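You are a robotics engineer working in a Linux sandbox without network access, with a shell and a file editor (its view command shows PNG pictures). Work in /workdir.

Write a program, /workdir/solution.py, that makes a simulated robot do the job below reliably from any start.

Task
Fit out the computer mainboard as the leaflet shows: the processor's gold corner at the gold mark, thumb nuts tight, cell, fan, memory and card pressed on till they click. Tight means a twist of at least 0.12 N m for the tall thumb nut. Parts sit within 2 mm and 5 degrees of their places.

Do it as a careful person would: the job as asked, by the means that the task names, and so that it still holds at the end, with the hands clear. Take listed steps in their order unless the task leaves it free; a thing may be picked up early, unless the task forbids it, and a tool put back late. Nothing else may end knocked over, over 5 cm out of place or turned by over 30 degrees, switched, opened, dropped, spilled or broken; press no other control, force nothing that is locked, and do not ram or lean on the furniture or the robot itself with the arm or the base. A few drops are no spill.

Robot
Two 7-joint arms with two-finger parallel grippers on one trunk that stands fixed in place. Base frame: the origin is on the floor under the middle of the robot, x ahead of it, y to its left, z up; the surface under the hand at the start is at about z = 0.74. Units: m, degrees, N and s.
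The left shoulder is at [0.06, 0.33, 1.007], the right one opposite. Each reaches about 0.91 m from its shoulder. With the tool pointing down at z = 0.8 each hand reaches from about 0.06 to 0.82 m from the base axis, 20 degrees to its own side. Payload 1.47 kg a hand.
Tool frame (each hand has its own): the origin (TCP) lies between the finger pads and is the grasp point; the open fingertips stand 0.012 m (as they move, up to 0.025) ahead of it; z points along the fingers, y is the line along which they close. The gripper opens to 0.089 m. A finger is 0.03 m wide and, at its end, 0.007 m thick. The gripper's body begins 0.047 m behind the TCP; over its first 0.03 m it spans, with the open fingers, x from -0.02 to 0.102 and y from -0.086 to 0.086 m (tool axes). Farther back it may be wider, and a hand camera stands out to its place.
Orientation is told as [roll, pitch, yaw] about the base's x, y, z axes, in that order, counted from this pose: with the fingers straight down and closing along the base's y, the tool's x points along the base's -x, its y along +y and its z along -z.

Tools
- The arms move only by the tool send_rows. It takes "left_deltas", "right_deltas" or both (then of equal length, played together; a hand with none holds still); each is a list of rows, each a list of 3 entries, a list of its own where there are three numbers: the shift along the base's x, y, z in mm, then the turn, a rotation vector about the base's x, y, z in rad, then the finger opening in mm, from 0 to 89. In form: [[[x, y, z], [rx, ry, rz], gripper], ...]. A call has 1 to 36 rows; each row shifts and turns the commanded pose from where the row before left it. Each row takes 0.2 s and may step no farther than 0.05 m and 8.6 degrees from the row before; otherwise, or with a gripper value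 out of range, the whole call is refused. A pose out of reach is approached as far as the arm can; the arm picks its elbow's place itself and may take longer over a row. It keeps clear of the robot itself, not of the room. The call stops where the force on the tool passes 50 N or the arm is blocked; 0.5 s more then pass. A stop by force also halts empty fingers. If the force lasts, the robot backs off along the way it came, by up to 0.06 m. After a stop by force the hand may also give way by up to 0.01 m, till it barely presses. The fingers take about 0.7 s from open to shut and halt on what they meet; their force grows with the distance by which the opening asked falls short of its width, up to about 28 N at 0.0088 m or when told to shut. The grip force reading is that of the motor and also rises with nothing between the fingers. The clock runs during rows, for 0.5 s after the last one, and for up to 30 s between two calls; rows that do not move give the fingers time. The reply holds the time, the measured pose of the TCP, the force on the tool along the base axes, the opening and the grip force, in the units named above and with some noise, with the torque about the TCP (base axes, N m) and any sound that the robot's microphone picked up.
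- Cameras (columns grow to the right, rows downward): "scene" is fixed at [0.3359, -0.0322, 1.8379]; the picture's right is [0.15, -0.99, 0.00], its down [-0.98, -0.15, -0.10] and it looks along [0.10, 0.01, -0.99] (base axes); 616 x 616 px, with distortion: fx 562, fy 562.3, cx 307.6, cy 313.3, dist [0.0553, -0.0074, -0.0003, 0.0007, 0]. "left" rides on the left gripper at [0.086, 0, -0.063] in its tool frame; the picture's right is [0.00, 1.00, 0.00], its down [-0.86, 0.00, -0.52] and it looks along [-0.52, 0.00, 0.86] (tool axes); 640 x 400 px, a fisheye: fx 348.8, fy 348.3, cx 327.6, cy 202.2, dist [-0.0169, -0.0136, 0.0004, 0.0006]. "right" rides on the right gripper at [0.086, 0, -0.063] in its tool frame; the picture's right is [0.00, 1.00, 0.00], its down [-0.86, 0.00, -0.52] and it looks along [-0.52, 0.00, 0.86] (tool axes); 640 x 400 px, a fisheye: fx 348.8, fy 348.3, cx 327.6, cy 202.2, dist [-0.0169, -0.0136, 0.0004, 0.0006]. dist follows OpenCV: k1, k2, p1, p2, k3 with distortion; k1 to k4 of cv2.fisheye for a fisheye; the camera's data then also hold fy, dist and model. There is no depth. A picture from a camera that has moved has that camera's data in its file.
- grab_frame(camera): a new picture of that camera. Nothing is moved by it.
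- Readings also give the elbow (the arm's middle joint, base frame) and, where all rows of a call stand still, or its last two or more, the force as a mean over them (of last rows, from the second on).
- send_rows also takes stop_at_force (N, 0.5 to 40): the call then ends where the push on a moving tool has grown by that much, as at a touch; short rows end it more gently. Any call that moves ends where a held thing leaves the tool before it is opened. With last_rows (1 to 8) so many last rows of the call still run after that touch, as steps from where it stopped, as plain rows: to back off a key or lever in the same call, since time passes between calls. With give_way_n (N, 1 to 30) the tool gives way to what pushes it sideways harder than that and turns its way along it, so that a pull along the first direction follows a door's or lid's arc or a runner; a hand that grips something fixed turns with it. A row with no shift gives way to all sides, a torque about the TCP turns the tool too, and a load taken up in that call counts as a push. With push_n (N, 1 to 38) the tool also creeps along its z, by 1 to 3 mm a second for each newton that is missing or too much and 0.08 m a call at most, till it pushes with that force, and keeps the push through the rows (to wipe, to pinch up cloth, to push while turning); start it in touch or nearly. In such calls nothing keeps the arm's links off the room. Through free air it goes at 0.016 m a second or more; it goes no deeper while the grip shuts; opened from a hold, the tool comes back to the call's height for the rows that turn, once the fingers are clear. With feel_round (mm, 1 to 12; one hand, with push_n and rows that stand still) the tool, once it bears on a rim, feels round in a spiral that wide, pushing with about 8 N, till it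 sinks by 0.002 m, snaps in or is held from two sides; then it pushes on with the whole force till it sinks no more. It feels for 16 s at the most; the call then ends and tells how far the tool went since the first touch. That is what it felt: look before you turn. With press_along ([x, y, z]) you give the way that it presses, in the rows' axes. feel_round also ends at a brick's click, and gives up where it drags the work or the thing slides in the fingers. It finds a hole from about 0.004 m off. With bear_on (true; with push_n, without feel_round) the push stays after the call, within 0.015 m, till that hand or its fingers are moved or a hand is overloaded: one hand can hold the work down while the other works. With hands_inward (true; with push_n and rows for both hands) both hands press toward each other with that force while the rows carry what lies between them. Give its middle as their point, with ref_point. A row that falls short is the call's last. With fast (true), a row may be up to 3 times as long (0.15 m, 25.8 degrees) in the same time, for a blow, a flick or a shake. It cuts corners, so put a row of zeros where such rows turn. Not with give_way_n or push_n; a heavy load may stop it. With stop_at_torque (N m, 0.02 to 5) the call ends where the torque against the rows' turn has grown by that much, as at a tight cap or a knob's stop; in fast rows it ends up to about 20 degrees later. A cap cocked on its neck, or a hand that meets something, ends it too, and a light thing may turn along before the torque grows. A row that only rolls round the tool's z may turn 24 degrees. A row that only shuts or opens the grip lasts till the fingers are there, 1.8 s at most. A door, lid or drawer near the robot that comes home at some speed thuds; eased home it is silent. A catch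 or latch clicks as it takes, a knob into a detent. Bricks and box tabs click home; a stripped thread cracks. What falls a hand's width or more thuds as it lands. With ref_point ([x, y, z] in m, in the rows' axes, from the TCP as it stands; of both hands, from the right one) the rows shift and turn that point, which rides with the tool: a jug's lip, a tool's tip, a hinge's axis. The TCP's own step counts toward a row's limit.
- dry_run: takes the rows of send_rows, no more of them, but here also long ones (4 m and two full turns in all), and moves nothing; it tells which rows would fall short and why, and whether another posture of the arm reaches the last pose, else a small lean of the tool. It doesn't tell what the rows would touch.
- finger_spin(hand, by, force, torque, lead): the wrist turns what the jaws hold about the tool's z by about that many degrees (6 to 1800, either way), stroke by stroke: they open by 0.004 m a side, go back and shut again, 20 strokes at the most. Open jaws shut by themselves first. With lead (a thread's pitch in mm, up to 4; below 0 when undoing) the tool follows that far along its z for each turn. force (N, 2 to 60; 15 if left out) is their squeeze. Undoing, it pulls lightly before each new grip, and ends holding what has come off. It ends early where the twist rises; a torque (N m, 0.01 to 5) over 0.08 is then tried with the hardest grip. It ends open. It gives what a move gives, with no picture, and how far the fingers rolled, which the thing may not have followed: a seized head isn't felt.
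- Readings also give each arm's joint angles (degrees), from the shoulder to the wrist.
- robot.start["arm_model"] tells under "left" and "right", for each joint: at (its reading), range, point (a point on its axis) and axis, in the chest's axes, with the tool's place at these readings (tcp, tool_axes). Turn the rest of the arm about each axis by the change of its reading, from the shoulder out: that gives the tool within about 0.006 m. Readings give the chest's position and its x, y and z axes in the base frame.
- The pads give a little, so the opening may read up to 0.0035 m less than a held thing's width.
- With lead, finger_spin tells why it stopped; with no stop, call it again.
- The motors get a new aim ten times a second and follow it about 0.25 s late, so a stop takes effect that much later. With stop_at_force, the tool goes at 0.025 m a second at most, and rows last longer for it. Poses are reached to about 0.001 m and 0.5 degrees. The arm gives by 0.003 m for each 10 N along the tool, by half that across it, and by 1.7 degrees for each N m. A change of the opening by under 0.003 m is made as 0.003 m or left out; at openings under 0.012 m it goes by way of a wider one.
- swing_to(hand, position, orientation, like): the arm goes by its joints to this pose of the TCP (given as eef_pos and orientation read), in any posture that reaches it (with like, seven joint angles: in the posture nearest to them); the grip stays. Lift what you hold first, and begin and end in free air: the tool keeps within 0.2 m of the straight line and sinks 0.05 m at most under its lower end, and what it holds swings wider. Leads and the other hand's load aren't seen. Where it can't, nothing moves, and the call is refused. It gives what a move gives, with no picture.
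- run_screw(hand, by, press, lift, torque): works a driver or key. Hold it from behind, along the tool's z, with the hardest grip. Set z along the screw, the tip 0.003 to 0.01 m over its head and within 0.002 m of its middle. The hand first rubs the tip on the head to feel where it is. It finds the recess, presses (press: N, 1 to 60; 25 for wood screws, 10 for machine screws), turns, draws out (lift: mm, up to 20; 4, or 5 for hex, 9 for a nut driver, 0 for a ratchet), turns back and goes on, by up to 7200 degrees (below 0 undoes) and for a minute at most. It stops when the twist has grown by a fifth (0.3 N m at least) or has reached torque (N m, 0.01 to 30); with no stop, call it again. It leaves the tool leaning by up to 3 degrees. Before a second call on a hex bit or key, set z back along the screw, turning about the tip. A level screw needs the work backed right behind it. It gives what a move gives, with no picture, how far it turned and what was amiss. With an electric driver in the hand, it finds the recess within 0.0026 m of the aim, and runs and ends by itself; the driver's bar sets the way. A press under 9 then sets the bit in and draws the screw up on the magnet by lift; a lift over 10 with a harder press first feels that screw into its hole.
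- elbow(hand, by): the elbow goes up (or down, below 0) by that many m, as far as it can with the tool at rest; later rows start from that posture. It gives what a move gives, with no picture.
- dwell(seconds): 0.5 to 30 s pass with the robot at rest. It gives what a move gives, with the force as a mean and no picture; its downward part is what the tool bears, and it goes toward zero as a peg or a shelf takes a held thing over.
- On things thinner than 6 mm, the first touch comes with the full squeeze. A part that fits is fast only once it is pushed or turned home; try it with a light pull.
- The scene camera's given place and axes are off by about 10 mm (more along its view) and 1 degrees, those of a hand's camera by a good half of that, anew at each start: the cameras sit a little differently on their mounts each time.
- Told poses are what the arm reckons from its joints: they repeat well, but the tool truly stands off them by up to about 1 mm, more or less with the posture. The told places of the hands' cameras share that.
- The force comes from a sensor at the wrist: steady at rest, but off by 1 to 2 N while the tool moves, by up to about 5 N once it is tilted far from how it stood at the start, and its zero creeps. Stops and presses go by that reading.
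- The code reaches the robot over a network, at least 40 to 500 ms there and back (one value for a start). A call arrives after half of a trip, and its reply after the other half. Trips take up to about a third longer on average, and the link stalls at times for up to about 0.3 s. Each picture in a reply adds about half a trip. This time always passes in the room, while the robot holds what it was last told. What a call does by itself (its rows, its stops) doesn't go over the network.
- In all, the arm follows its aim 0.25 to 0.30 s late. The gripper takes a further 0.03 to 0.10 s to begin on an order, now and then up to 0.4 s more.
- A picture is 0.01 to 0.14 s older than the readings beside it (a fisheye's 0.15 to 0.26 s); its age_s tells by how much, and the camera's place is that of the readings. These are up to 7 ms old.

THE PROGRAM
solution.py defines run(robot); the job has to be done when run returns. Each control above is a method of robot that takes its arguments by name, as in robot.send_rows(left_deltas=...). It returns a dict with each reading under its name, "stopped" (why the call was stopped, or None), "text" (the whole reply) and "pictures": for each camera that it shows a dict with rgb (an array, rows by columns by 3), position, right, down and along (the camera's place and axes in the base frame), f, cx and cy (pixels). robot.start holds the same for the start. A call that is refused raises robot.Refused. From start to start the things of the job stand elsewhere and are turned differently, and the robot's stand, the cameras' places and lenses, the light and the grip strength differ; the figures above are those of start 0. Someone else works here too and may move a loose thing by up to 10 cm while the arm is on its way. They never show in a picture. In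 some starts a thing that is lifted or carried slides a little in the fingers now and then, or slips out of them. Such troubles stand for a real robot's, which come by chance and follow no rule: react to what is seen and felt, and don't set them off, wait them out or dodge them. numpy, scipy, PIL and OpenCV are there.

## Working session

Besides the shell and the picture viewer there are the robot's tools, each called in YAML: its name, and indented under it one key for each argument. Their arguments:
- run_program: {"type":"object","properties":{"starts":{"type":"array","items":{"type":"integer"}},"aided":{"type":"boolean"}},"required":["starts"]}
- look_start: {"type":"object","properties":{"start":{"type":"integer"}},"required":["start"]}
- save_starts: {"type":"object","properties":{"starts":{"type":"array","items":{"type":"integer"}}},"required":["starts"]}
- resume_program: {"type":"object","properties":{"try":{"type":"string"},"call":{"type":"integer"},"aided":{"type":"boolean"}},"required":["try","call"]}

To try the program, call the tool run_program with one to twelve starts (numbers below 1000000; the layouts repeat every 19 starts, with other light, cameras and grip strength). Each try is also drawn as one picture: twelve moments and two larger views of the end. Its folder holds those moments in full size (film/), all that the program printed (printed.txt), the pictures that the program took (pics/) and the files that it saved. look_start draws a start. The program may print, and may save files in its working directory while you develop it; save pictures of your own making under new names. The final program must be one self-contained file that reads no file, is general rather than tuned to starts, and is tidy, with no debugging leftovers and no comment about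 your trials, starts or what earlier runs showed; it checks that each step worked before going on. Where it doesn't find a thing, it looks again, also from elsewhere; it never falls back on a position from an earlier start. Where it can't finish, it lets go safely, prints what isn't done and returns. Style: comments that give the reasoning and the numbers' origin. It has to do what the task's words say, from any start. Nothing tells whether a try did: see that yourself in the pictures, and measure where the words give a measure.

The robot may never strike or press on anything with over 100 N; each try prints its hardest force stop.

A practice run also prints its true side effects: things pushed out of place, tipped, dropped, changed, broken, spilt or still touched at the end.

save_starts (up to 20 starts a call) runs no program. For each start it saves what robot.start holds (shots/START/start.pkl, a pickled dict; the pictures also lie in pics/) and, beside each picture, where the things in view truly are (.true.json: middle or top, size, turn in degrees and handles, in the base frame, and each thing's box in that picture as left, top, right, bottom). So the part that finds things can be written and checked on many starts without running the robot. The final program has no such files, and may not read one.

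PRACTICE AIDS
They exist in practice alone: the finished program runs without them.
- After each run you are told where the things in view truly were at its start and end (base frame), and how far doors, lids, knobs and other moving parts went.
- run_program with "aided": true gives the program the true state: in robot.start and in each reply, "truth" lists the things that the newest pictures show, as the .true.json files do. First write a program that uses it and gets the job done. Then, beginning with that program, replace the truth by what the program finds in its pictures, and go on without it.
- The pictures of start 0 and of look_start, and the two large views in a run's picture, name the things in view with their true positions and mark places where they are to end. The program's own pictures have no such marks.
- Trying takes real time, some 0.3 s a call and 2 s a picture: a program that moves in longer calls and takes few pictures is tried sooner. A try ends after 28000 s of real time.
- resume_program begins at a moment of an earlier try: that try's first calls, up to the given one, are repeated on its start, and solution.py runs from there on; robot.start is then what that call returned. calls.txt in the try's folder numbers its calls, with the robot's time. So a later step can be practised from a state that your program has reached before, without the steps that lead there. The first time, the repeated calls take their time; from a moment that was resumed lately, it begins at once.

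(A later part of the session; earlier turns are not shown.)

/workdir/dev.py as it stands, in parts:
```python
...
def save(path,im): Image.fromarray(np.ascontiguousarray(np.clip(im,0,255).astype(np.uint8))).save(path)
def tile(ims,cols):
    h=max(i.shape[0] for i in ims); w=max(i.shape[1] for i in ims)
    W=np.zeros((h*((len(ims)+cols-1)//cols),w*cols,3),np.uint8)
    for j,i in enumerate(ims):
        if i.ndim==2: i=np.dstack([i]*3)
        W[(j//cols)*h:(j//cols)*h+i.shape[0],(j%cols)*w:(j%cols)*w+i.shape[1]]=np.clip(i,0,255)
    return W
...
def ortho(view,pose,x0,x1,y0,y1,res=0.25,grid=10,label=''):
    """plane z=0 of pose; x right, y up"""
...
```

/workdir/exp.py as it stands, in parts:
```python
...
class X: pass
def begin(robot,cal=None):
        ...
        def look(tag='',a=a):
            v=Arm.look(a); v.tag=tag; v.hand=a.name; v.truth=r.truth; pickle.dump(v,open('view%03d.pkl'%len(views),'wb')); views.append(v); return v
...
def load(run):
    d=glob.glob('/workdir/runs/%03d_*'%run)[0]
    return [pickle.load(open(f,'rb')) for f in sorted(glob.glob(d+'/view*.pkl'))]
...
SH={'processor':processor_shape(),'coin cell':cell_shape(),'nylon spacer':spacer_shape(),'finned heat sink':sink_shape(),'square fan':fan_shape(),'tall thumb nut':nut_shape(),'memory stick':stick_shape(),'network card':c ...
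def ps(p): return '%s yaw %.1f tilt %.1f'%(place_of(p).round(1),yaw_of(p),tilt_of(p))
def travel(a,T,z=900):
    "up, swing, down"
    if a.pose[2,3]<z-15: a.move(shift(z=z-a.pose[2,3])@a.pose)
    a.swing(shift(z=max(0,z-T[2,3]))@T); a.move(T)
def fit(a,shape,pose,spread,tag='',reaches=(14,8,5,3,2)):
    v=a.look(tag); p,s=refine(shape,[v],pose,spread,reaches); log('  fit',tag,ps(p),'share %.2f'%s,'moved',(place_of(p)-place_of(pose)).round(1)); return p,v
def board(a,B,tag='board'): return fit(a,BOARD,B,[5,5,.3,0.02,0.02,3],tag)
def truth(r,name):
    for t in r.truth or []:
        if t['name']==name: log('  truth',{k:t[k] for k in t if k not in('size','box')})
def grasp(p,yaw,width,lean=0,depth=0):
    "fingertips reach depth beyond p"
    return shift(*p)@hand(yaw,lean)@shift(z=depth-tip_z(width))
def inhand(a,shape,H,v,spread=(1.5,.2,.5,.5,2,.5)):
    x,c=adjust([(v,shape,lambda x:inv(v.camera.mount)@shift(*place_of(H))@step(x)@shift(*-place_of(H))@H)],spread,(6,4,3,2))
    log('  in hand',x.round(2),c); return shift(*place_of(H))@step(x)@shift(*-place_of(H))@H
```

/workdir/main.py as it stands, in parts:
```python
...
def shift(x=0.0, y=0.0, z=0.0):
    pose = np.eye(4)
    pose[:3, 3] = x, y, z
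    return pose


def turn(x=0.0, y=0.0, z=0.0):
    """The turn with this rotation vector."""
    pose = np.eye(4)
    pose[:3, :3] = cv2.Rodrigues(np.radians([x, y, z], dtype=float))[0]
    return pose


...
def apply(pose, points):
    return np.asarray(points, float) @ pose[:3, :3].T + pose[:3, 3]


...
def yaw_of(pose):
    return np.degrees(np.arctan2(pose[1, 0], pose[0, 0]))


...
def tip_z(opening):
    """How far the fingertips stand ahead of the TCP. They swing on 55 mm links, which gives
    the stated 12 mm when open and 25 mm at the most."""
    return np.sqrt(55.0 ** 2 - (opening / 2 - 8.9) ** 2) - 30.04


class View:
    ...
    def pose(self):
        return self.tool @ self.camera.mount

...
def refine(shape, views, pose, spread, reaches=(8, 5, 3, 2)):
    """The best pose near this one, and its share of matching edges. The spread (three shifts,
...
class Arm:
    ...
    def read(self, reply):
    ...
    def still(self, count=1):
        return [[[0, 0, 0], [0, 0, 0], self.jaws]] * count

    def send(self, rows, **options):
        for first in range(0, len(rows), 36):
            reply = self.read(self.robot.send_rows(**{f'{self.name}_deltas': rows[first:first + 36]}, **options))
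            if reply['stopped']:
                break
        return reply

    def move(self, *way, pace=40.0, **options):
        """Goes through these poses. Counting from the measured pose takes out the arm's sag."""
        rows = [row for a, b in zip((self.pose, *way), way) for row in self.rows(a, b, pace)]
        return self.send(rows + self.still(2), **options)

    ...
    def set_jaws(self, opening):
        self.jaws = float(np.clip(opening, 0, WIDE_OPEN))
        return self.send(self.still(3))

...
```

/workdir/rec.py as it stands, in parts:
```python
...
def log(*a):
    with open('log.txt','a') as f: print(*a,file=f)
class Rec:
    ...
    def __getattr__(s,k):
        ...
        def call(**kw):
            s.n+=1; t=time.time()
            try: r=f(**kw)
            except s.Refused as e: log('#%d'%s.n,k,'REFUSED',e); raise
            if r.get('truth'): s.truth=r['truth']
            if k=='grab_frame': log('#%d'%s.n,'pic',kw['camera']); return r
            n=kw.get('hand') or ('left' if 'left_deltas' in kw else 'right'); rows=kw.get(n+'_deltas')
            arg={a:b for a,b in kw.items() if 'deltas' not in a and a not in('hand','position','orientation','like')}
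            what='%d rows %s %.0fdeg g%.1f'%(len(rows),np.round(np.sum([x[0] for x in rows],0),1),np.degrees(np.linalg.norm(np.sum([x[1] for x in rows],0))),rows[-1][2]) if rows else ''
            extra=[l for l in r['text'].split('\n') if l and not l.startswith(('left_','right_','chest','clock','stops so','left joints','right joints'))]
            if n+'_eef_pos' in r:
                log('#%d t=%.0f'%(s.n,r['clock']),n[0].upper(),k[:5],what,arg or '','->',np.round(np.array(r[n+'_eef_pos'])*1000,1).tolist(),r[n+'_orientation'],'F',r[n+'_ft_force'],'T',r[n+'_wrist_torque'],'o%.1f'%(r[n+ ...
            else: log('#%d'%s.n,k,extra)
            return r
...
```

```bash
cd /workdir && cat > lg <<'E'
#!/bin/bash
# lg run [from] [to]
f=$(ls -d /workdir/runs/$(printf %03d $1)_*)/log.txt
grep -v '^#[0-9]* pic' $f | sed -e 's/send_ //; s/ rows / /; s/, /,/g; s/([0-9.]*s)$//; s/ t=[0-9]*//; s/stop_at_force/F/; s/ 0deg//' | sed -e "${NOQ:-s/ q \[[^]]*\]//}" | cut -c1-${W:-260} | sed -n "${2:-1},${3:-\$}p"
E
chmod +x lg; ./lg 7 1 19 | cut -c1-80;  ./lg 7 20; cat > t9.py <<'E'
from exp import *
V=load(7); print([v.tag for v in V])
save('v/a.png',tile([v.raw for v in V],3))
E
python t9.py
```

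```text
#1 L swing   -> [599.8,59.6,880.1] [-0.2,0.1,160.1] F [-0.1,-0.1,0.2] T [0.0,-0.
#2 L 1 [0 0 0] g88.0  -> [599.6,59.8,880.1] [-0.2,0.1,160.0] F [0.1,0.0,0.0] T [
#3 L 1 [0 0 0] g88.0  -> [599.6,59.8,880.0] [-0.2,0.1,160.0] F [-0.1,0.1,0.2] T 
#4 L 1 [0.2 0.  0. ] g88.0  -> [600.4,60.0,879.9] [-0.2,0.1,160.0] F [-0.2,0.0,0
#5 L 1 [0.2 0.  0. ] g88.0  -> [600.5,59.9,880.1] [-0.2,0.1,160.0] F [-0.2,-0.2,
#6 L 1 [0.2 0.  0. ] g88.0  -> [600.5,60.0,880.1] [-0.2,0.1,160.0] F [-0.2,-0.1,
#7 L 1 [-0.2  0.   0. ] g88.0  -> [600.5,60.0,880.1] [-0.2,0.1,160.0] F [-0.1,-0
#8 L 1 [-0.2  0.   0. ] g88.0  -> [600.5,60.0,880.1] [-0.2,0.1,160.0] F [-0.4,-0
#9 L 1 [-0.2  0.   0. ] g88.0  -> [600.5,59.9,880.1] [-0.2,0.1,160.0] F [-0.3,-0
#10 L 1 [0.  0.  0.2] g88.0  -> [600.5,59.9,880.1] [-0.2,0.1,160.0] F [-0.1,-0.1
#11 L 1 [0.  0.  0.2] g88.0  -> [600.5,59.9,880.1] [-0.2,0.1,160.0] F [-0.5,0.0,
#12 L 1 [ 0.   0.  -0.2] g88.0  -> [600.5,60.0,880.1] [-0.2,0.1,160.0] F [-0.2,0
#13 L 1 [ 0.   0.  -0.2] g88.0  -> [600.5,59.9,880.1] [-0.2,0.1,160.0] F [-0.1,-
#14 L 1 [0.  0.3 0. ] g88.0  -> [600.5,60.0,880.1] [-0.2,0.1,160.0] F [-0.2,-0.1
#15 L 1 [ 0.  -0.3  0. ] g88.0  -> [600.5,60.0,880.1] [-0.2,0.1,160.0] F [-0.5,0
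#16 L 1 [  0   0 -10] g88.0  -> [599.8,59.6,870.2] [-0.2,0.1,160.0] F [-0.4,-0.1
#17 L 1 [0 0 0] g88.0  -> [599.9,59.8,870.2] [-0.2,0.1,160.0] F [-0.2,-0.2,0.3] 
#18 L 1 [ 0  0 10] g88.0  -> [599.5,59.9,879.8] [-0.2,0.1,160.0] F [-0.2,0.1,-0.
#19 L 1 [  0   0 -10] g88.0  -> [599.9,59.7,870.2] [-0.2,0.1,160.0] F [0.0,-0.2,
#20 L swing   -> [449.9,249.9,1050.5] [0.2,0.1,-180.0] F [0.0,-0.2,0.4] T [0.02,-0.01,0.0] o88.8 0.0  
#21 R 3 [0 0 0] g40.0  -> [541.1,-285.5,987.5] [0.0,-0.1,0.0] F [0.0,-0.1,0.0] T [0.02,0.0,-0.01] o39.6 0.2  
#22 R swing   -> [450.0,29.7,900.1] [-0.1,59.8,-90.2] F [0.2,-0.4,0.4] T [-0.02,0.02,0.03] o39.6 0.0  
#23 R 2 [0 0 0] g40.0  -> [450.0,30.2,900.2] [0.1,59.8,-89.9] F [-0.1,-0.3,0.5] T [-0.03,0.0,-0.01] o39.6 0.1  
[[ 36.16  -4.21   0.   108.     0.    76.2  126.14]]
#24 L swing   -> [429.7,60.0,1050.1] [-0.1,0.1,-90.1] F [-0.3,0.0,0.2] T [0.01,-0.05,0.0] o88.8 0.1  
#25 L 2 [0 0 0] g88.0  -> [429.8,60.1,1050.2] [-0.1,0.0,-90.1] F [-0.3,0.2,0.1] T [-0.01,-0.05,0.0] o88.8 0.1  
#27 L 5 [ 0. 60. 60.] g88.0  -> [429.5,120.1,1110.2] [-0.1,0.0,-90.1] F [-0.1,-0.1,0.0] T [0.01,-0.02,0.0] o88.8 0.0  
[[  53.92   -3.85    0.    112.51    0.     71.33 -126.1 ]]
#28 L swing   -> [330.0,-39.6,1019.9] [0.2,-0.1,0.0] F [-0.1,-0.1,0.1] T [0.03,-0.03,0.0] o88.8 0.0  
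#29 L 2 [0 0 0] g88.0  -> [330.1,-39.6,1020.0] [0.2,-0.1,0.1] F [-0.3,0.0,0.0] T [0.0,-0.04,0.0] o88.8 0.1  
#31 L 5 [ 0. 60. 60.] g88.0  -> [329.9,20.1,1080.3] [0.1,-0.1,0.1] F [-0.4,-0.3,0.0] T [0.05,-0.07,0.01] o88.8 0.1  
[[35.03 28.27  0.   68.52  0.   83.21 35.01]]
#32 L swing   -> [559.9,-20.5,1029.8] [0.0,-0.1,179.9] F [-0.1,-0.3,-0.2] T [0.05,-0.02,0.0] o88.8 0.0  
#33 L 2 [0 0 0] g88.0  -> [559.8,-20.5,1030.2] [0.1,0.0,179.9] F [-0.3,0.2,0.1] T [-0.04,-0.07,0.0] o88.8 0.0  
#35 L 5 [ 0. 60. 60.] g88.0  -> [559.8,39.8,1090.2] [0.1,0.0,179.9] F [-0.1,-0.1,0.0] T [0.03,-0.02,0.0] o88.8 0.1  
[[ 16.32  -4.73   0.   138.45  42.22  45.57  76.24]]
#36 L swing   -> [449.8,129.9,900.3] [0.0,-30.1,-89.8] F [-0.3,0.1,0.2] T [-0.01,-0.05,0.01] o88.8 0.0  
#37 L 2 [0 0 0] g88.0  -> [450.0,129.8,900.3] [0.0,-30.1,-90.0] F [-0.7,0.0,0.0] T [-0.01,-0.11,0.05] o88.8 0.1  
#39 L 5 [ 0. 60. 60.] g88.0  -> [450.0,190.1,960.0] [0.0,-30.1,-90.0] F [-0.8,0.0,0.2] T [0.0,-0.12,0.05] o88.8 0.0  
#40 R swing   -> [420.0,-330.8,950.2] [0.1,-0.1,-180.0] F [0.0,-0.1,-0.4] T [0.03,0.02,0.0] o39.6 0.1  
#41 L swing   -> [560.0,204.1,900.0] [-0.2,-0.1,179.7] F [-0.3,0.1,0.1] T [-0.01,-0.05,0.0] o88.8 0.1  
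#42 L 5 [  0.    0.9 -87. ] g42.0  -> [559.6,206.2,813.1] [0.2,0.2,-179.9] F [-0.3,0.1,0.1] T [-0.02,-0.06,0.0] o42.0 0.0  
  fit cpu [560.  204.9 751.4] yaw -90.1 tilt 0.0 share 0.82 moved [-0.  -0.1  0. ]
#44 L 3 [  0.4  -1.3 -35. ] g42.0 {'F': 4} -> [559.8,204.5,777.7] [0.2,0.2,-179.9] F [-0.1,0.0,0.4] T [0.0,-0.03,0.0] o42.0 0.1  
#45 L 3 [0.2 0.4 0.4] g42.0  -> [560.4,205.0,778.2] [-0.2,-0.4,-179.9] F [-0.2,-0.2,0.1] T [0.03,-0.05,0.0] o42.0 0.1  
#46 L 3 [-0.4 -0.1 -0.1] 1deg g42.0  -> [560.2,204.9,778.3] [-0.3,0.1,179.6] F [-0.3,0.0,0.3] T [0.02,-0.06,0.0] o42.0 0.0  
#47 L 3 [-0.2 -0.  -0.2] g42.0  -> [560.2,205.0,778.3] [0.2,0.2,179.6] F [-0.1,0.2,0.1] T [-0.01,-0.02,0.01] o42.0 0.1  
#48 L 3 [0 0 0] g25.0  -> [561.3,205.0,780.2] [0.3,0.3,-179.9] F [-0.7,0.8,3.5] T [-0.02,-0.03,0.0] o24.9 0.1  
#49 L 4 [ 0.  0. 60.] g25.0  -> [559.6,204.9,837.8] [0.2,0.2,-179.9] F [0.1,0.0,0.1] T [0.02,0.0,0.0] o24.9 0.1  
#50 L 7 [ 102.1 -164.7   10.9] 2deg g25.0  -> [661.9,40.4,848.9] [0.3,-0.1,-178.2] F [-0.4,0.0,0.0] T [0.02,-0.05,0.0] o24.9 0.0  
#51 L 4 [ -0.2  -0.2 -45.2] g25.0  -> [661.4,40.6,803.5] [0.2,0.4,-178.2] F [-0.1,0.0,-0.1] T [0.0,-0.03,0.0] o24.9 0.0  
  fit board [629.2  20.9 756.8] yaw -88.2 tilt 0.0 share 0.81 moved [ 0.2 -0.1  0. ]
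  in hand [-0.78 -0.   -0.1   0.02 -0.24 -0.02] [[68.   11.51]]
#53 L 3 [  1.2  -0.4 -11.9] g25.0  -> [663.1,39.8,792.2] [0.7,0.4,-177.7] F [-0.2,0.0,0.3] T [0.0,-0.03,0.0] o24.9 0.0  
#55 L 13 [-0.5  0.4 -5.1] g25.0 {'F': 3} -> [662.7,39.8,786.7] [0.2,0.9,-177.7] F [-0.1,-0.2,0.2] T [0.04,-0.02,0.0] o24.9 0.1  
  cpu at [-17.7  32.3   1.2] yaw 0.3 tilt 0.4
#57 L 3 [0 0 0] g36.0  -> [662.8,39.6,786.9] [0.1,0.8,-177.9] F [-0.6,0.3,1.5] T [0.07,-0.02,0.0] o36.0 0.4  
#58 L 3 [ 0.  0. 40.] g36.0  -> [663.0,39.9,827.0] [0.1,0.9,-177.9] F [-0.3,-0.2,-0.1] T [0.03,-0.05,-0.01] o36.0 0.0  
  fit board [629.3  20.7 757. ] yaw -88.1 tilt 0.0 share 0.75 moved [ 0.1 -0.2  0.2]
  cpu is [-17.6  32.4   2.9] yaw 1.5 tilt 0.2 0.2031936267381973
  truth {'name': 'processor','centre': [0.56,0.203,0.753],'yaw': -90.0,'tilt': 0,'foot_top_z': [0.751,0.755]}
#60 L 4 [ 0.  0. 73.] g32.0  -> [663.0,40.1,899.8] [0.1,0.9,-177.9] F [-0.3,-0.1,-0.1] T [0.02,-0.05,0.0] o32.1 0.0  
#61 L swing   -> [560.1,290.3,900.2] [0.1,0.2,-179.7] F [0.1,0.0,0.0] T [0.01,0.01,0.0] o32.1 0.0  
#62 L 5 [ -0.1  -0.3 -88.4] g32.0  -> [559.8,290.0,811.1] [0.1,-0.2,179.7] F [-0.1,-0.1,-0.1] T [0.02,-0.03,0.0] o32.1 0.1  
  fit cell [560.2 290.  751.4] yaw 0.0 tilt 0.0 share 0.96 moved [ 0.2 -0.  -0. ]
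#64 L 3 [  0.4  -0.  -34.1] g32.0 {'F': 4} -> [560.2,289.8,777.5] [0.1,-0.1,179.7] F [-0.4,-0.4,0.1] T [0.07,-0.06,0.0] o32.1 0.1  
#65 L 3 [ 0.   0.2 -0.5] g32.0  -> [560.2,289.6,776.4] [-0.4,-0.2,-179.8] F [-0.2,0.1,0.1] T [0.0,-0.04,0.01] o32.1 0.1  
#66 L 3 [0.  0.4 0.6] g32.0  -> [560.3,290.4,777.9] [0.0,0.4,-179.8] F [-0.1,-0.1,0.1] T [0.02,-0.02,-0.01] o32.1 0.0  
#67 L 3 [-0.1 -0.4 -0.9] g32.0  -> [560.6,290.5,776.6] [0.1,-0.1,179.7] F [-0.2,-0.4,-0.1] T [0.06,-0.04,0.0] o32.1 0.0  
#68 L 3 [0 0 0] g15.0  -> [560.6,290.6,776.7] [0.1,-0.1,179.7] F [-0.2,-0.4,-0.1] T [0.07,-0.04,0.0] o20.1 18.8  
#69 L 4 [ 0.  0. 60.] g15.0  -> [560.1,290.1,836.5] [0.1,-0.1,179.7] F [0.1,-0.3,0.1] T [0.06,0.01,0.0] o20.1 18.4  
#70 L 8 [  25.7 -212.7    6.8] 2deg g15.0  -> [585.9,76.4,843.1] [0.1,-0.1,-178.4] F [-0.2,0.0,-0.1] T [0.01,-0.05,-0.01] o20.1 18.7  
#71 L 4 [ -0.1   1.  -44.8] g15.0  -> [586.1,78.3,798.2] [0.1,-0.1,-178.4] F [0.2,-0.2,-0.1] T [0.04,0.01,0.01] o20.1 18.1  
  fit board [629.2  20.6 756.7] yaw -88.2 tilt 0.0 share 0.81 moved [-0.1 -0.2 -0.2]
  in hand [-0.49 -0.   -0.07  0.    0.    0.  ] [[16.   11.51]]
#73 L 3 [  0.2  -1.  -11.2] g15.0  -> [585.8,77.0,787.2] [0.0,-0.1,-178.4] F [-0.1,-0.3,0.1] T [0.05,-0.02,0.0] o20.1 18.0  
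#74 L 13 [ 0.5  0.3 -5.2] g15.0 {'F': 3} -> [586.0,77.3,784.7] [0.0,-0.1,-178.4] F [-0.2,0.7,0.3] T [0.08,0.02,0.0] o20.1 18.6 ["stopped in row 8 (left hand): the force on the tool changed by as much as was asked; the commanded pose now lies on the row's line,
  cell at [-58.1 -42.3   2.7] yaw 90.1 tilt 0.1
#76 L 3 [0 0 0] g28.0  -> [586.0,77.0,784.8] [0.0,-0.1,-178.4] F [0.0,-0.3,0.4] T [0.06,-0.01,0.0] o27.9 0.0  
#77 L 3 [ 0.  0. 30.] g28.0  -> [586.5,76.7,814.4] [0.0,-0.1,-178.4] F [0.1,0.0,0.2] T [0.01,0.01,0.0] o27.9 0.0  
#78 L 3 [0 0 0] g0.0  -> [586.4,76.7,814.1] [0.0,-0.1,-178.4] F [-0.1,0.0,-0.1] T [0.02,-0.02,-0.01] o0.0 22.6  
  fit board [629.3  20.6 756.6] yaw -88.2 tilt 0.0 share 0.86 moved [ 0.1  0.1 -0.1]
  truth {'name': 'coin cell','centre': [0.586,0.077,0.76],'yaw': -88.0,'tilt': 0,'foot_top_z': [0.759,0.762]}
#80 L 3 [ -0.9   0.6 -24. ] 2deg g0.0  -> [585.0,77.5,790.9] [0.0,-0.2,-179.9] F [-0.2,0.0,0.3] T [0.01,-0.03,0.0] o0.0 22.6  
#81 L 30 [  0.5  -0.2 -13.8] g0.0 {'F': 15} -> [585.6,77.5,786.4] [0.0,-0.1,-179.9] F [-0.3,0.3,1.6] T [0.01,-0.02,0.0] o0.0 21.4 ["stopped in row 25 (left hand): the force on the tool changed by as much as was asked; the commanded pose now lies on the row's l
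#82 L 2 [0 0 0] g0.0  -> [585.6,77.4,786.4] [0.0,-0.1,-179.9] F [-0.2,0.2,1.6] T [0.02,-0.03,0.0] o0.0 21.9  
#83 L 3 [ 0.  0. 40.] g0.0  -> [585.4,77.2,825.9] [0.3,0.2,-179.9] F [-0.1,-0.4,0.1] T [0.08,-0.02,0.0] o0.0 22.9  
  fit board [629.1  20.6 756.8] yaw -88.2 tilt 0.0 share 0.87 moved [-0.2  0.   0.2]
  truth {'name': 'coin cell','centre': [0.585,0.078,0.76],'yaw': -88.0,'tilt': 0,'foot_top_z': [0.759,0.762]}
['grip', 'grip', 'grip', 'grip', 'cpu', 'board', 'over', 'set', 'board', 'cell', 'board', 'set', 'board', 'board']
```

View /workdir/v/a.png

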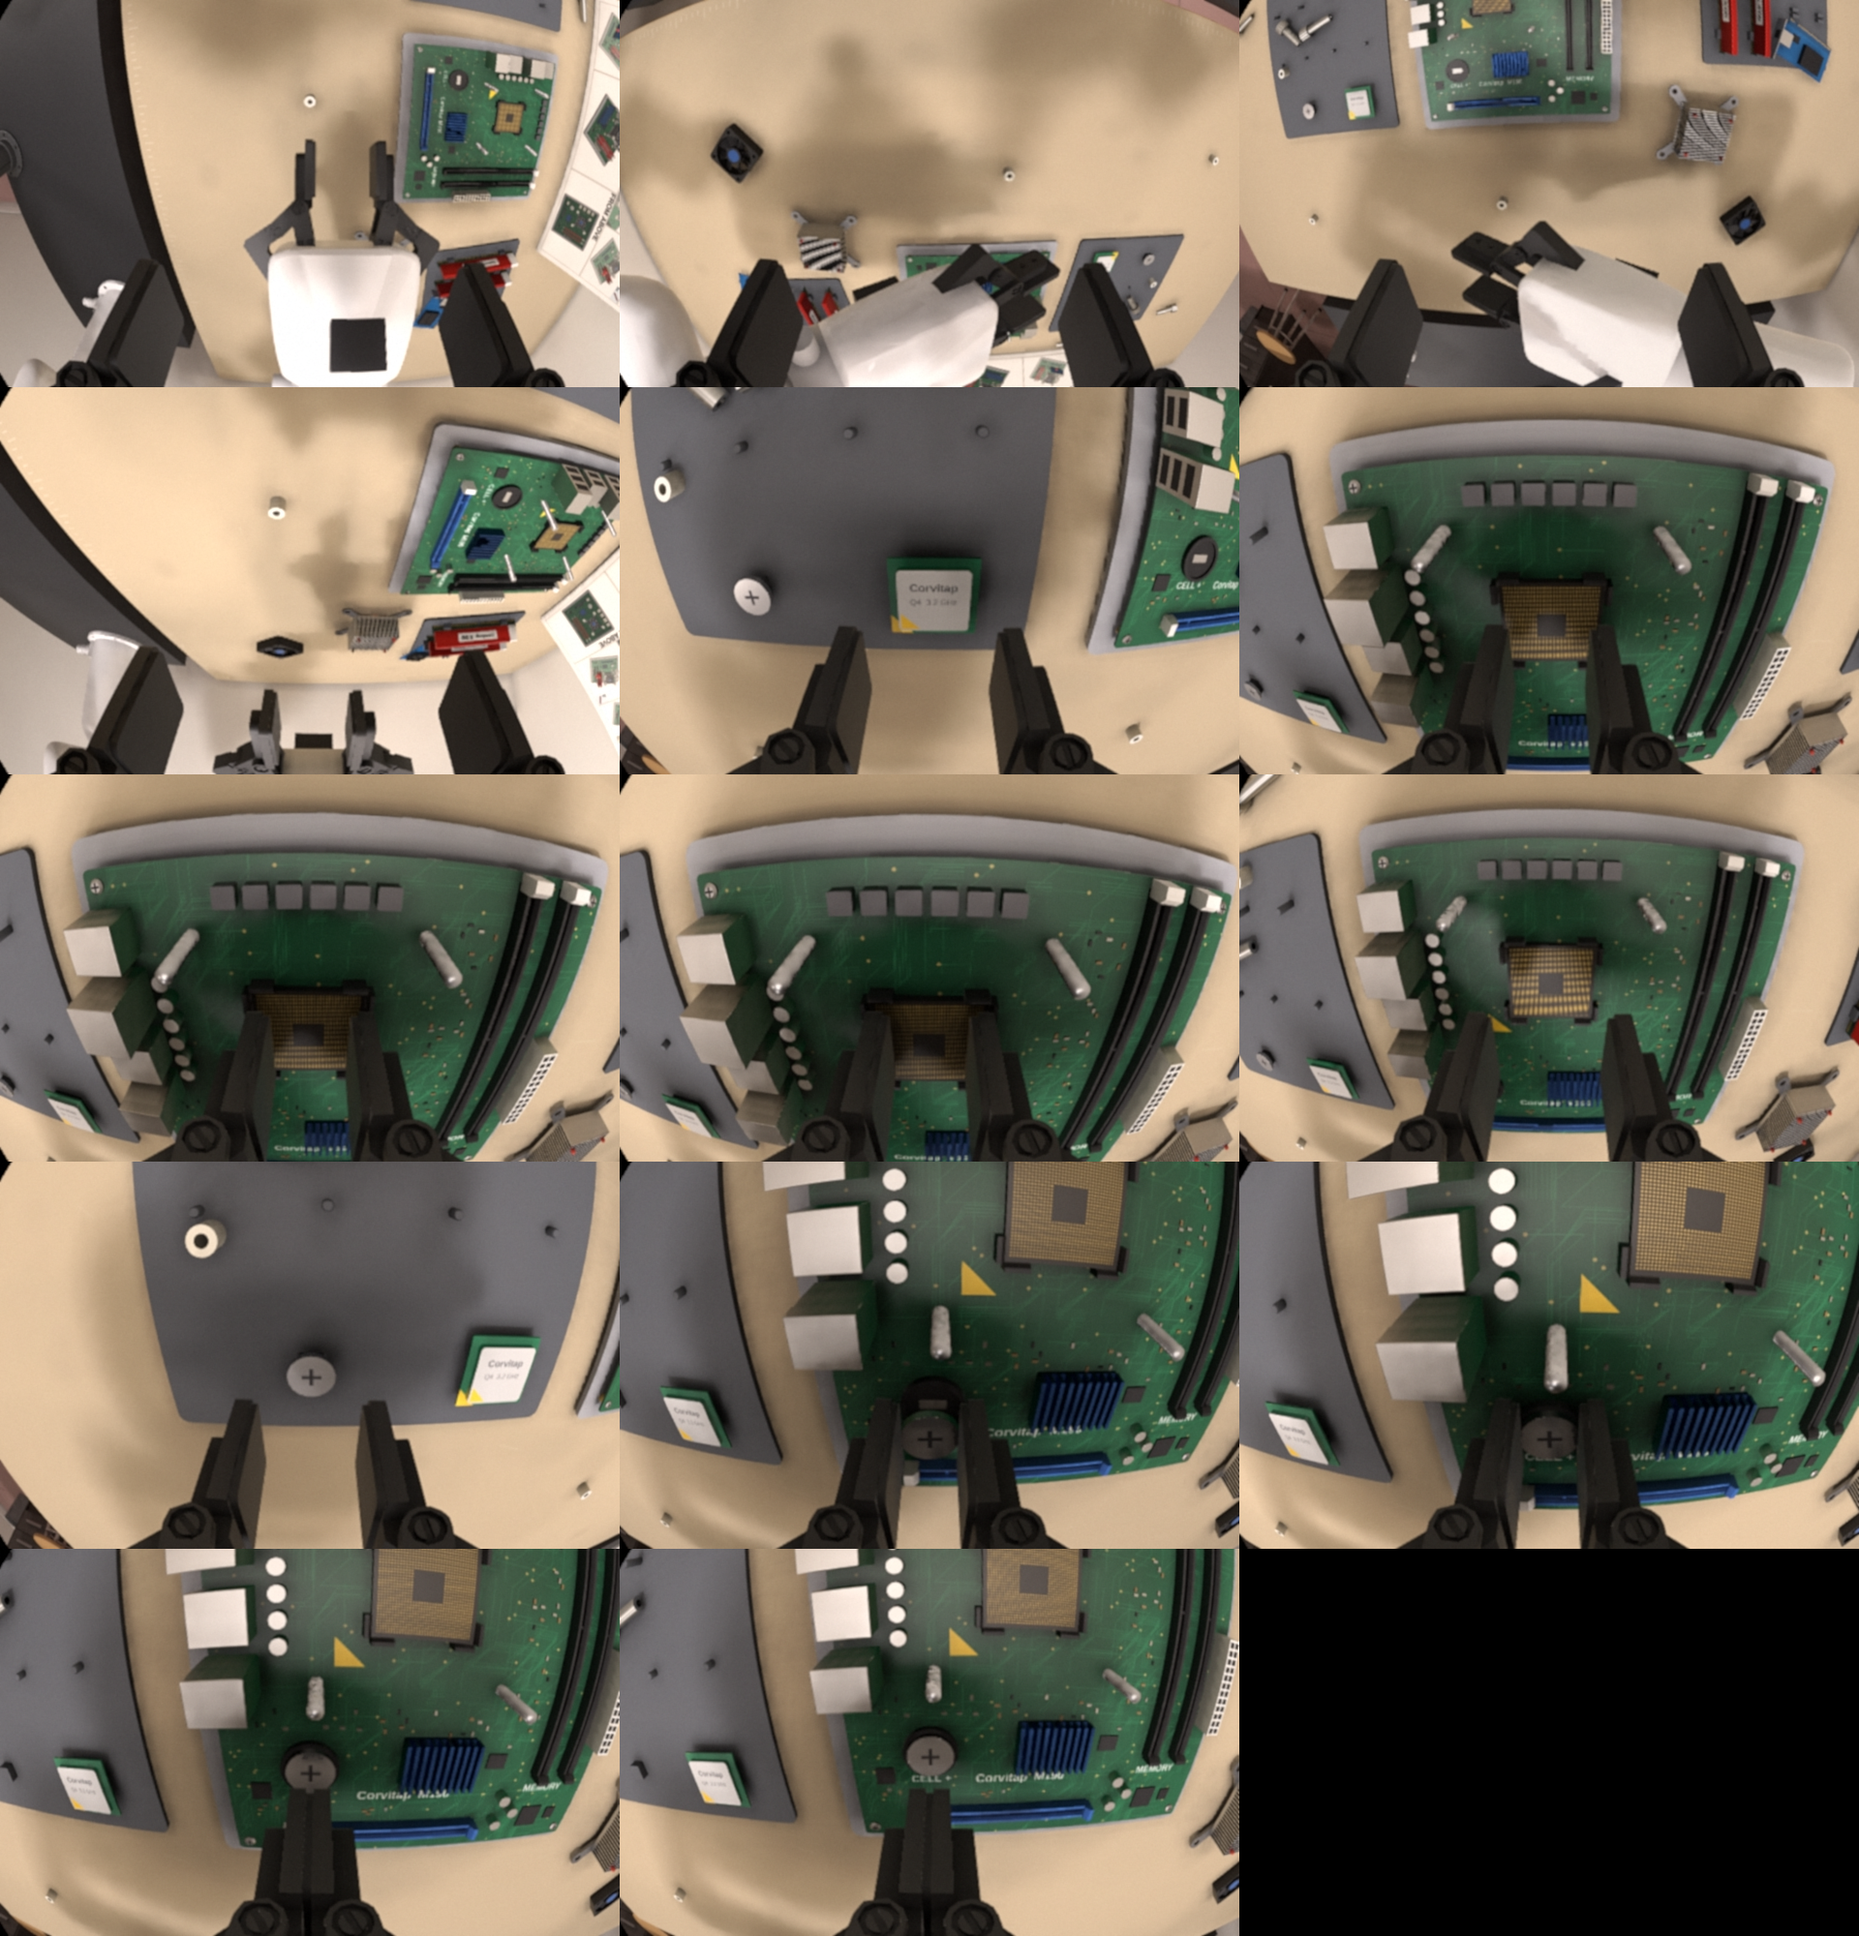

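```bash
cd /workdir && grep -E '^#(74|81|82) ' runs/007_start0/log.txt | cut -c150-; cat > t9.py <<'E'
from exp import *
V=load(7); G,o=pickle.load(open('runs/007_start0/G.pkl','rb'))
a=ortho(V[0],G@turn(y=90)@turn(z=0)@shift(z=15),-35,130,-90,90,0.25,10)
b=ortho(V[2],G@turn(x=90)@shift(z=27),-60,110,-130,35,0.25,10)
c=ortho(V[1],G@turn(x=90)@shift(z=-27),-60,110,-130,35,0.25,10)
d=cv2.resize(V[9].raw[220:400,180:460],None,fx=2.5,fy=2.5,interpolation=cv2.INTER_CUBIC)*2.0
save('v/a.png',tile([a*1.5,b*1.5,c*1.5,d],2))
E
python t9.py
```

```text
02, 0.0] o20.1 18.6 q [21, 35, 5, 100, -4, 45, 30] ["stopped in row 8 (left hand): the force on the tool changed by as much as was asked; the commanded pose now lies on the row's line, as far along as the tool got"] (4.2s)
 -0.02, 0.0] o0.0 21.4 q [21, 35, 5, 100, -4, 46, 28] ["stopped in row 25 (left hand): the force on the tool changed by as much as was asked; the commanded pose now lies on the row's line, as far along as the tool got"] (8.1s)
5, 100, -4, 46, 28]  (2.6s)
```

View /workdir/v/a.png

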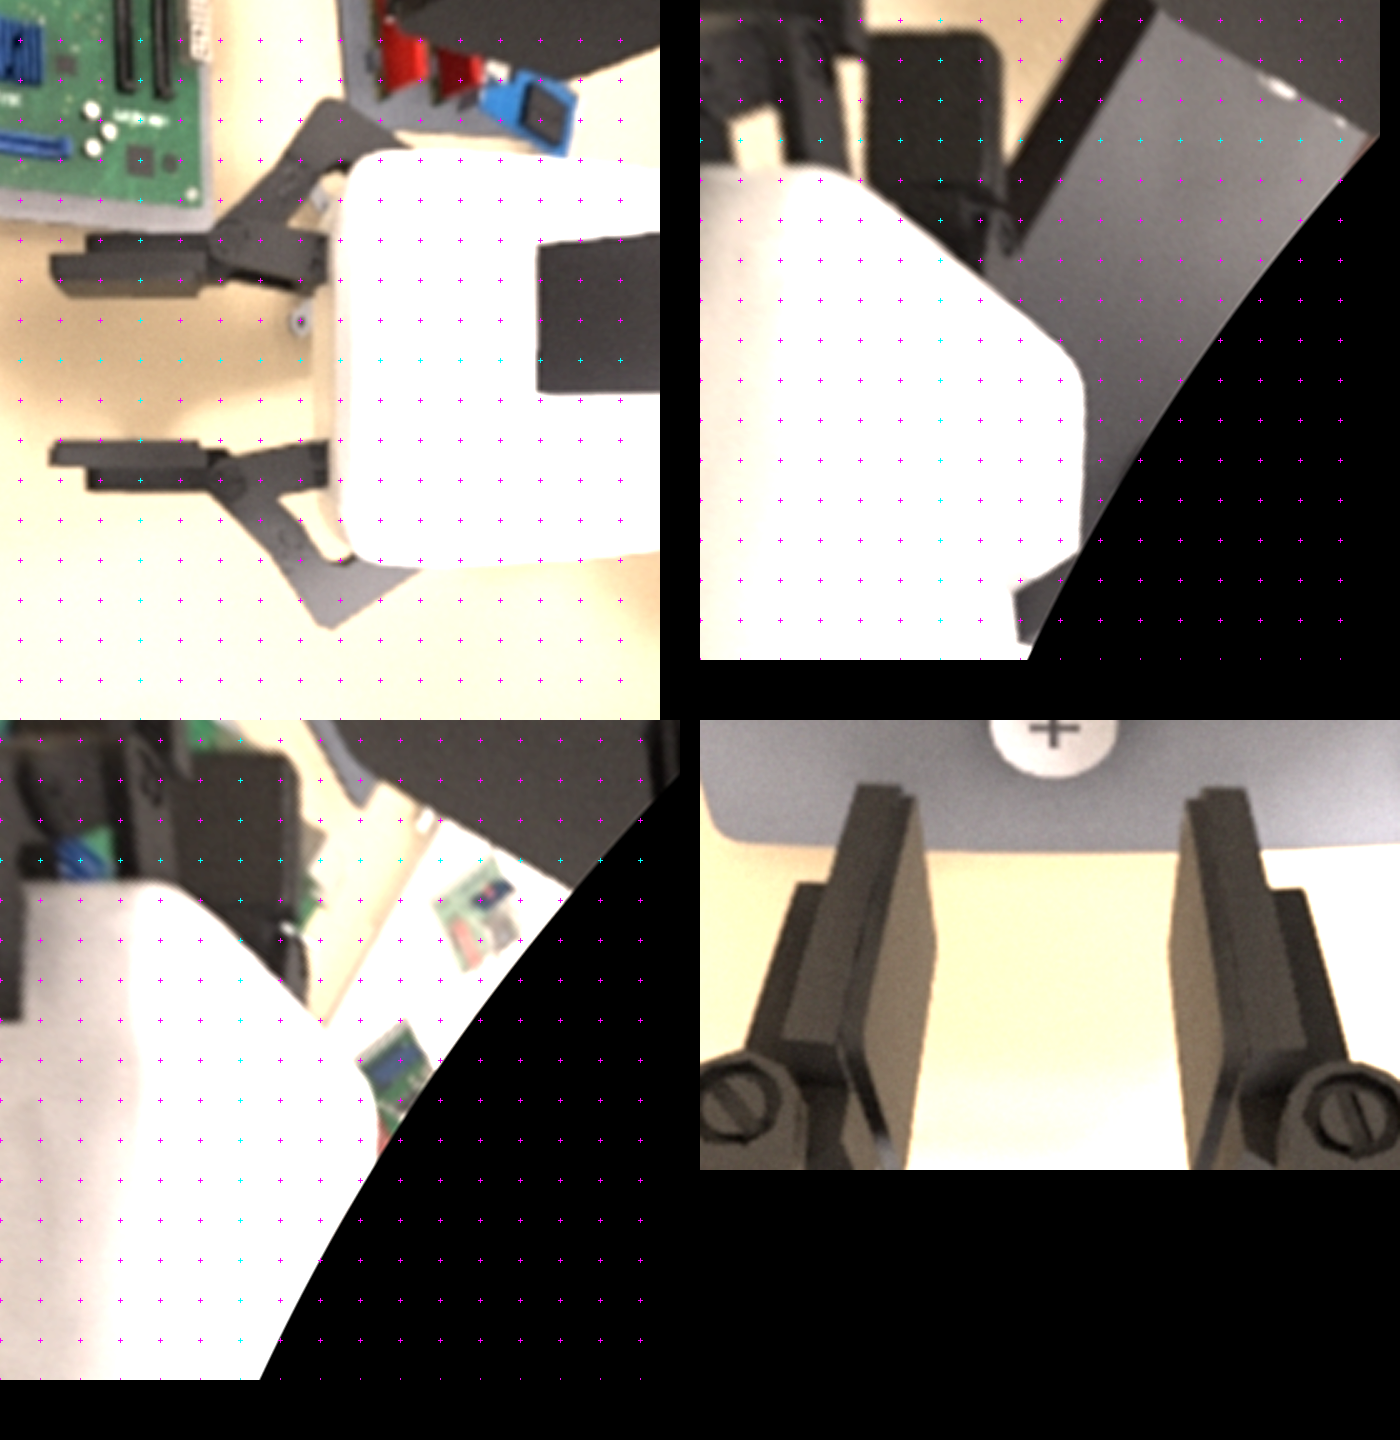

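```bash
cd /workdir && sed -i "s/commanded pose now/X/" /dev/null; python - <<'E'
s=open('rec.py').read()
s=s.replace("""            if n+'_eef_pos' in r:""","""            extra=[l.replace('the force on the tool changed by as much as was asked','FORCE').split('; the commanded pose')[0] for l in extra]
            if n+'_eef_pos' in r:""")
open('rec.py','w').write(s)
E
cat > solution.py <<'E'
import sys; sys.path.insert(0,'/workdir')
from exp import *
def run(robot):
    r,L,R,V=begin(robot,'/workdir/cal0.pkl'); L.jaws=0
    B=shift(629.2,20.7,756.8)@turn(z=-88.2)
    G=grasp(apply(B,[*HOLDER,5.9]),0,0); L.move(shift(z=2)@G)
    for f in (5,18,22,26,30):
        x=L.send(L.still(12),push_n=f); log('  top',L.pose[2,3]-tip_z(0)-756.8)
        if 'click' in x['text']: break
    L.move(shift(z=40)@L.pose); B,v=board(L,B); truth(r,'coin cell')
    # processor
    P=shift(560,203,751.4)@turn(z=-90); S=SH['processor']
    L.jaws=34; G=grasp(apply(P,[0,0,2]),0,30); travel(L,shift(z=25)@G)
    P,v=fit(L,S,P,[3,3,.5,.1,.1,3],'cpu'); G=grasp(apply(P,[0,0,0]),yaw_of(P)+90,30)
    L.move(shift(z=6)@G); L.move(G,stop_at_force=2,pace=.5); log('  tips',L.pose[2,3]-tip_z(34)-751.4); L.set_jaws(25); H=inv(L.pose)@P; H[1,3]=0
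    L.move(shift(z=60)@L.pose); goal=shift(*SOCKET,3.1)
    if L.opening<28:
        L.jaws=48; G=grasp(apply(P,[0,0,-1]),0,37.5); L.move(shift(z=25)@G)
        P,v=fit(L,S,P,[3,3,.5,.1,.1,3],'cpu'); G=grasp(apply(P,[0,0,-1]),yaw_of(P)+90,37.5)
        L.move(G); L.set_jaws(32); H=inv(L.pose)@P; H[1,3]=0;  L.move(shift(z=60)@L.pose)
    L.move(shift(z=60)@B@goal@inv(H),shift(z=12)@B@goal@inv(H))
    B,v=board(L,B); H=inhand(L,S,H,v)
    T=B@goal@inv(H); L.move(shift(z=5)@T); L.look('over'); L.move(shift(z=-1.5)@T,pace=.5,stop_at_force=3); log('  cpu at',ps(inv(B)@L.pose@H))
    L.look('set'); L.set_jaws(L.opening+6); L.move(shift(z=40)@L.pose); B,v=board(L,B); p,s=refine(S,[v],B@goal,[1,1,1,1,1,2]); log('  cpu is',ps(inv(B)@p),s); truth(r,'processor')
    # spacers
    S=SH['nylon spacer']
    for p,stud in zip(([718,228,744.4],[618,328,744.4],[388,355,740.4],[423,43,740.4]),STUDS):
        P=shift(*p); L.jaws=24; G=grasp(apply(P,[0,0,5]),0,12); travel(L,shift(z=25)@G,860)
        P,v=fit(L,S,P,[3,3,.3,0,0,0],'spacer'); G=grasp(apply(P,[0,0,5]),0,12)
        L.move(G); L.set_jaws(6); H=inv(L.pose)@P; H[1,3]=0
        L.move(shift(z=70)@L.pose); goal=shift(*stud,0)@turn(z=90)
        L.move(shift(z=60)@B@goal@inv(H),shift(z=32)@B@goal@inv(H))
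        B,v=board(L,B); H=inhand(L,S,H,v,(1.5,.2,.5,0,0,0))
        T=B@goal@inv(H); L.move(shift(z=28)@T); log('  spacer at',ps(inv(B)@L.pose@H),stud); L.move(shift(z=20)@T,pace=1,stop_at_force=5); log('  spacer at',ps(inv(B)@L.pose@H))
        L.move(shift(z=4)@T,pace=3,stop_at_force=5); log('  spacer at',ps(inv(B)@L.pose@H))
        L.set_jaws(18); L.move(shift(z=45)@L.pose); B,v=board(L,B)
    truth(r,'nylon spacer')
E
python -c "import solution"
```

```text
sed: couldn't edit /dev/null: not a regular file
```

resume_program:
  try: "007_start0"
  call: 83
  aided: true

```text
start 0: the program ran to its end; ended at 301 s after 84 calls; force stops 0; side effects: none; picture: runs/008_start0/film.png
truly, at the start (base frame, m): computer mainboard middle [0.629, 0.021, 0.761], turned -88.0 degrees; processor middle [0.56, 0.205, 0.753], turned -90.0 degrees; finned heat sink middle [0.524, -0.182, 0.759], turned 176.0 degrees; nylon spacer middle [0.718, 0.228, 0.75], turned -31.0 degrees; nylon spacer middle [0.618, 0.328, 0.75], turned 126.0 degrees; nylon spacer middle [0.388, 0.355, 0.746], turned 30.0 degrees; nylon spacer middle [0.423, 0.043, 0.746], turned 33.0 degrees; coin cell middle [0.56, 0.29, 0.753], turned -90.0 degrees; tall thumb nut middle [0.711, 0.417, 0.747], turned -5.0 degrees; tall thumb nut middle [0.666, 0.306, 0.752], turned -138.0 degrees; tall thumb nut middle [0.664, 0.257, 0.752], turned -75.0 degrees; tall thumb nut middle [0.77, 0.211, 0.747], turned -8.0 degrees; square fan middle [0.394, -0.282, 0.747], turned 132.0 degrees; memory stick middle [0.679, -0.189, 0.761], turned -83.0 degrees; memory stick middle [0.684, -0.231, 0.761], turned -83.0 degrees; network card middle [0.636, -0.314, 0.752], turned -105.0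 degrees
truly, at the end (base frame, m): computer mainboard middle [0.629, 0.021, 0.761], turned -88.0 degrees; processor middle [0.661, 0.04, 0.762], turned -88.0 degrees; finned heat sink middle [0.524, -0.182, 0.759], turned 176.0 degrees; nylon spacer middle [0.7, 0.004, 0.762], turned -25.0 degrees; nylon spacer middle [0.697, 0.079, 0.762], turned 106.0 degrees; nylon spacer middle [0.311, 0.301, 0.746], turned 29.0 degrees; nylon spacer middle [0.622, 0.076, 0.762], turned 21.0 degrees; coin cell middle [0.586, 0.078, 0.759], turned -88.0 degrees; tall thumb nut middle [0.711, 0.417, 0.747], turned -5.0 degrees; tall thumb nut middle [0.664, 0.308, 0.751], turned 157.0 degrees; tall thumb nut middle [0.666, 0.257, 0.751], turned -10.0 degrees; tall thumb nut middle [0.77, 0.211, 0.747], turned -8.0 degrees; square fan middle [0.394, -0.282, 0.747], turned 132.0 degrees; memory stick middle [0.679, -0.189, 0.761], turned -83.0 degrees; memory stick middle [0.684, -0.231, 0.761], turned -83.0 degrees; network card middle [0.636, -0.314, 0.752], turned -105.0 degrees
```

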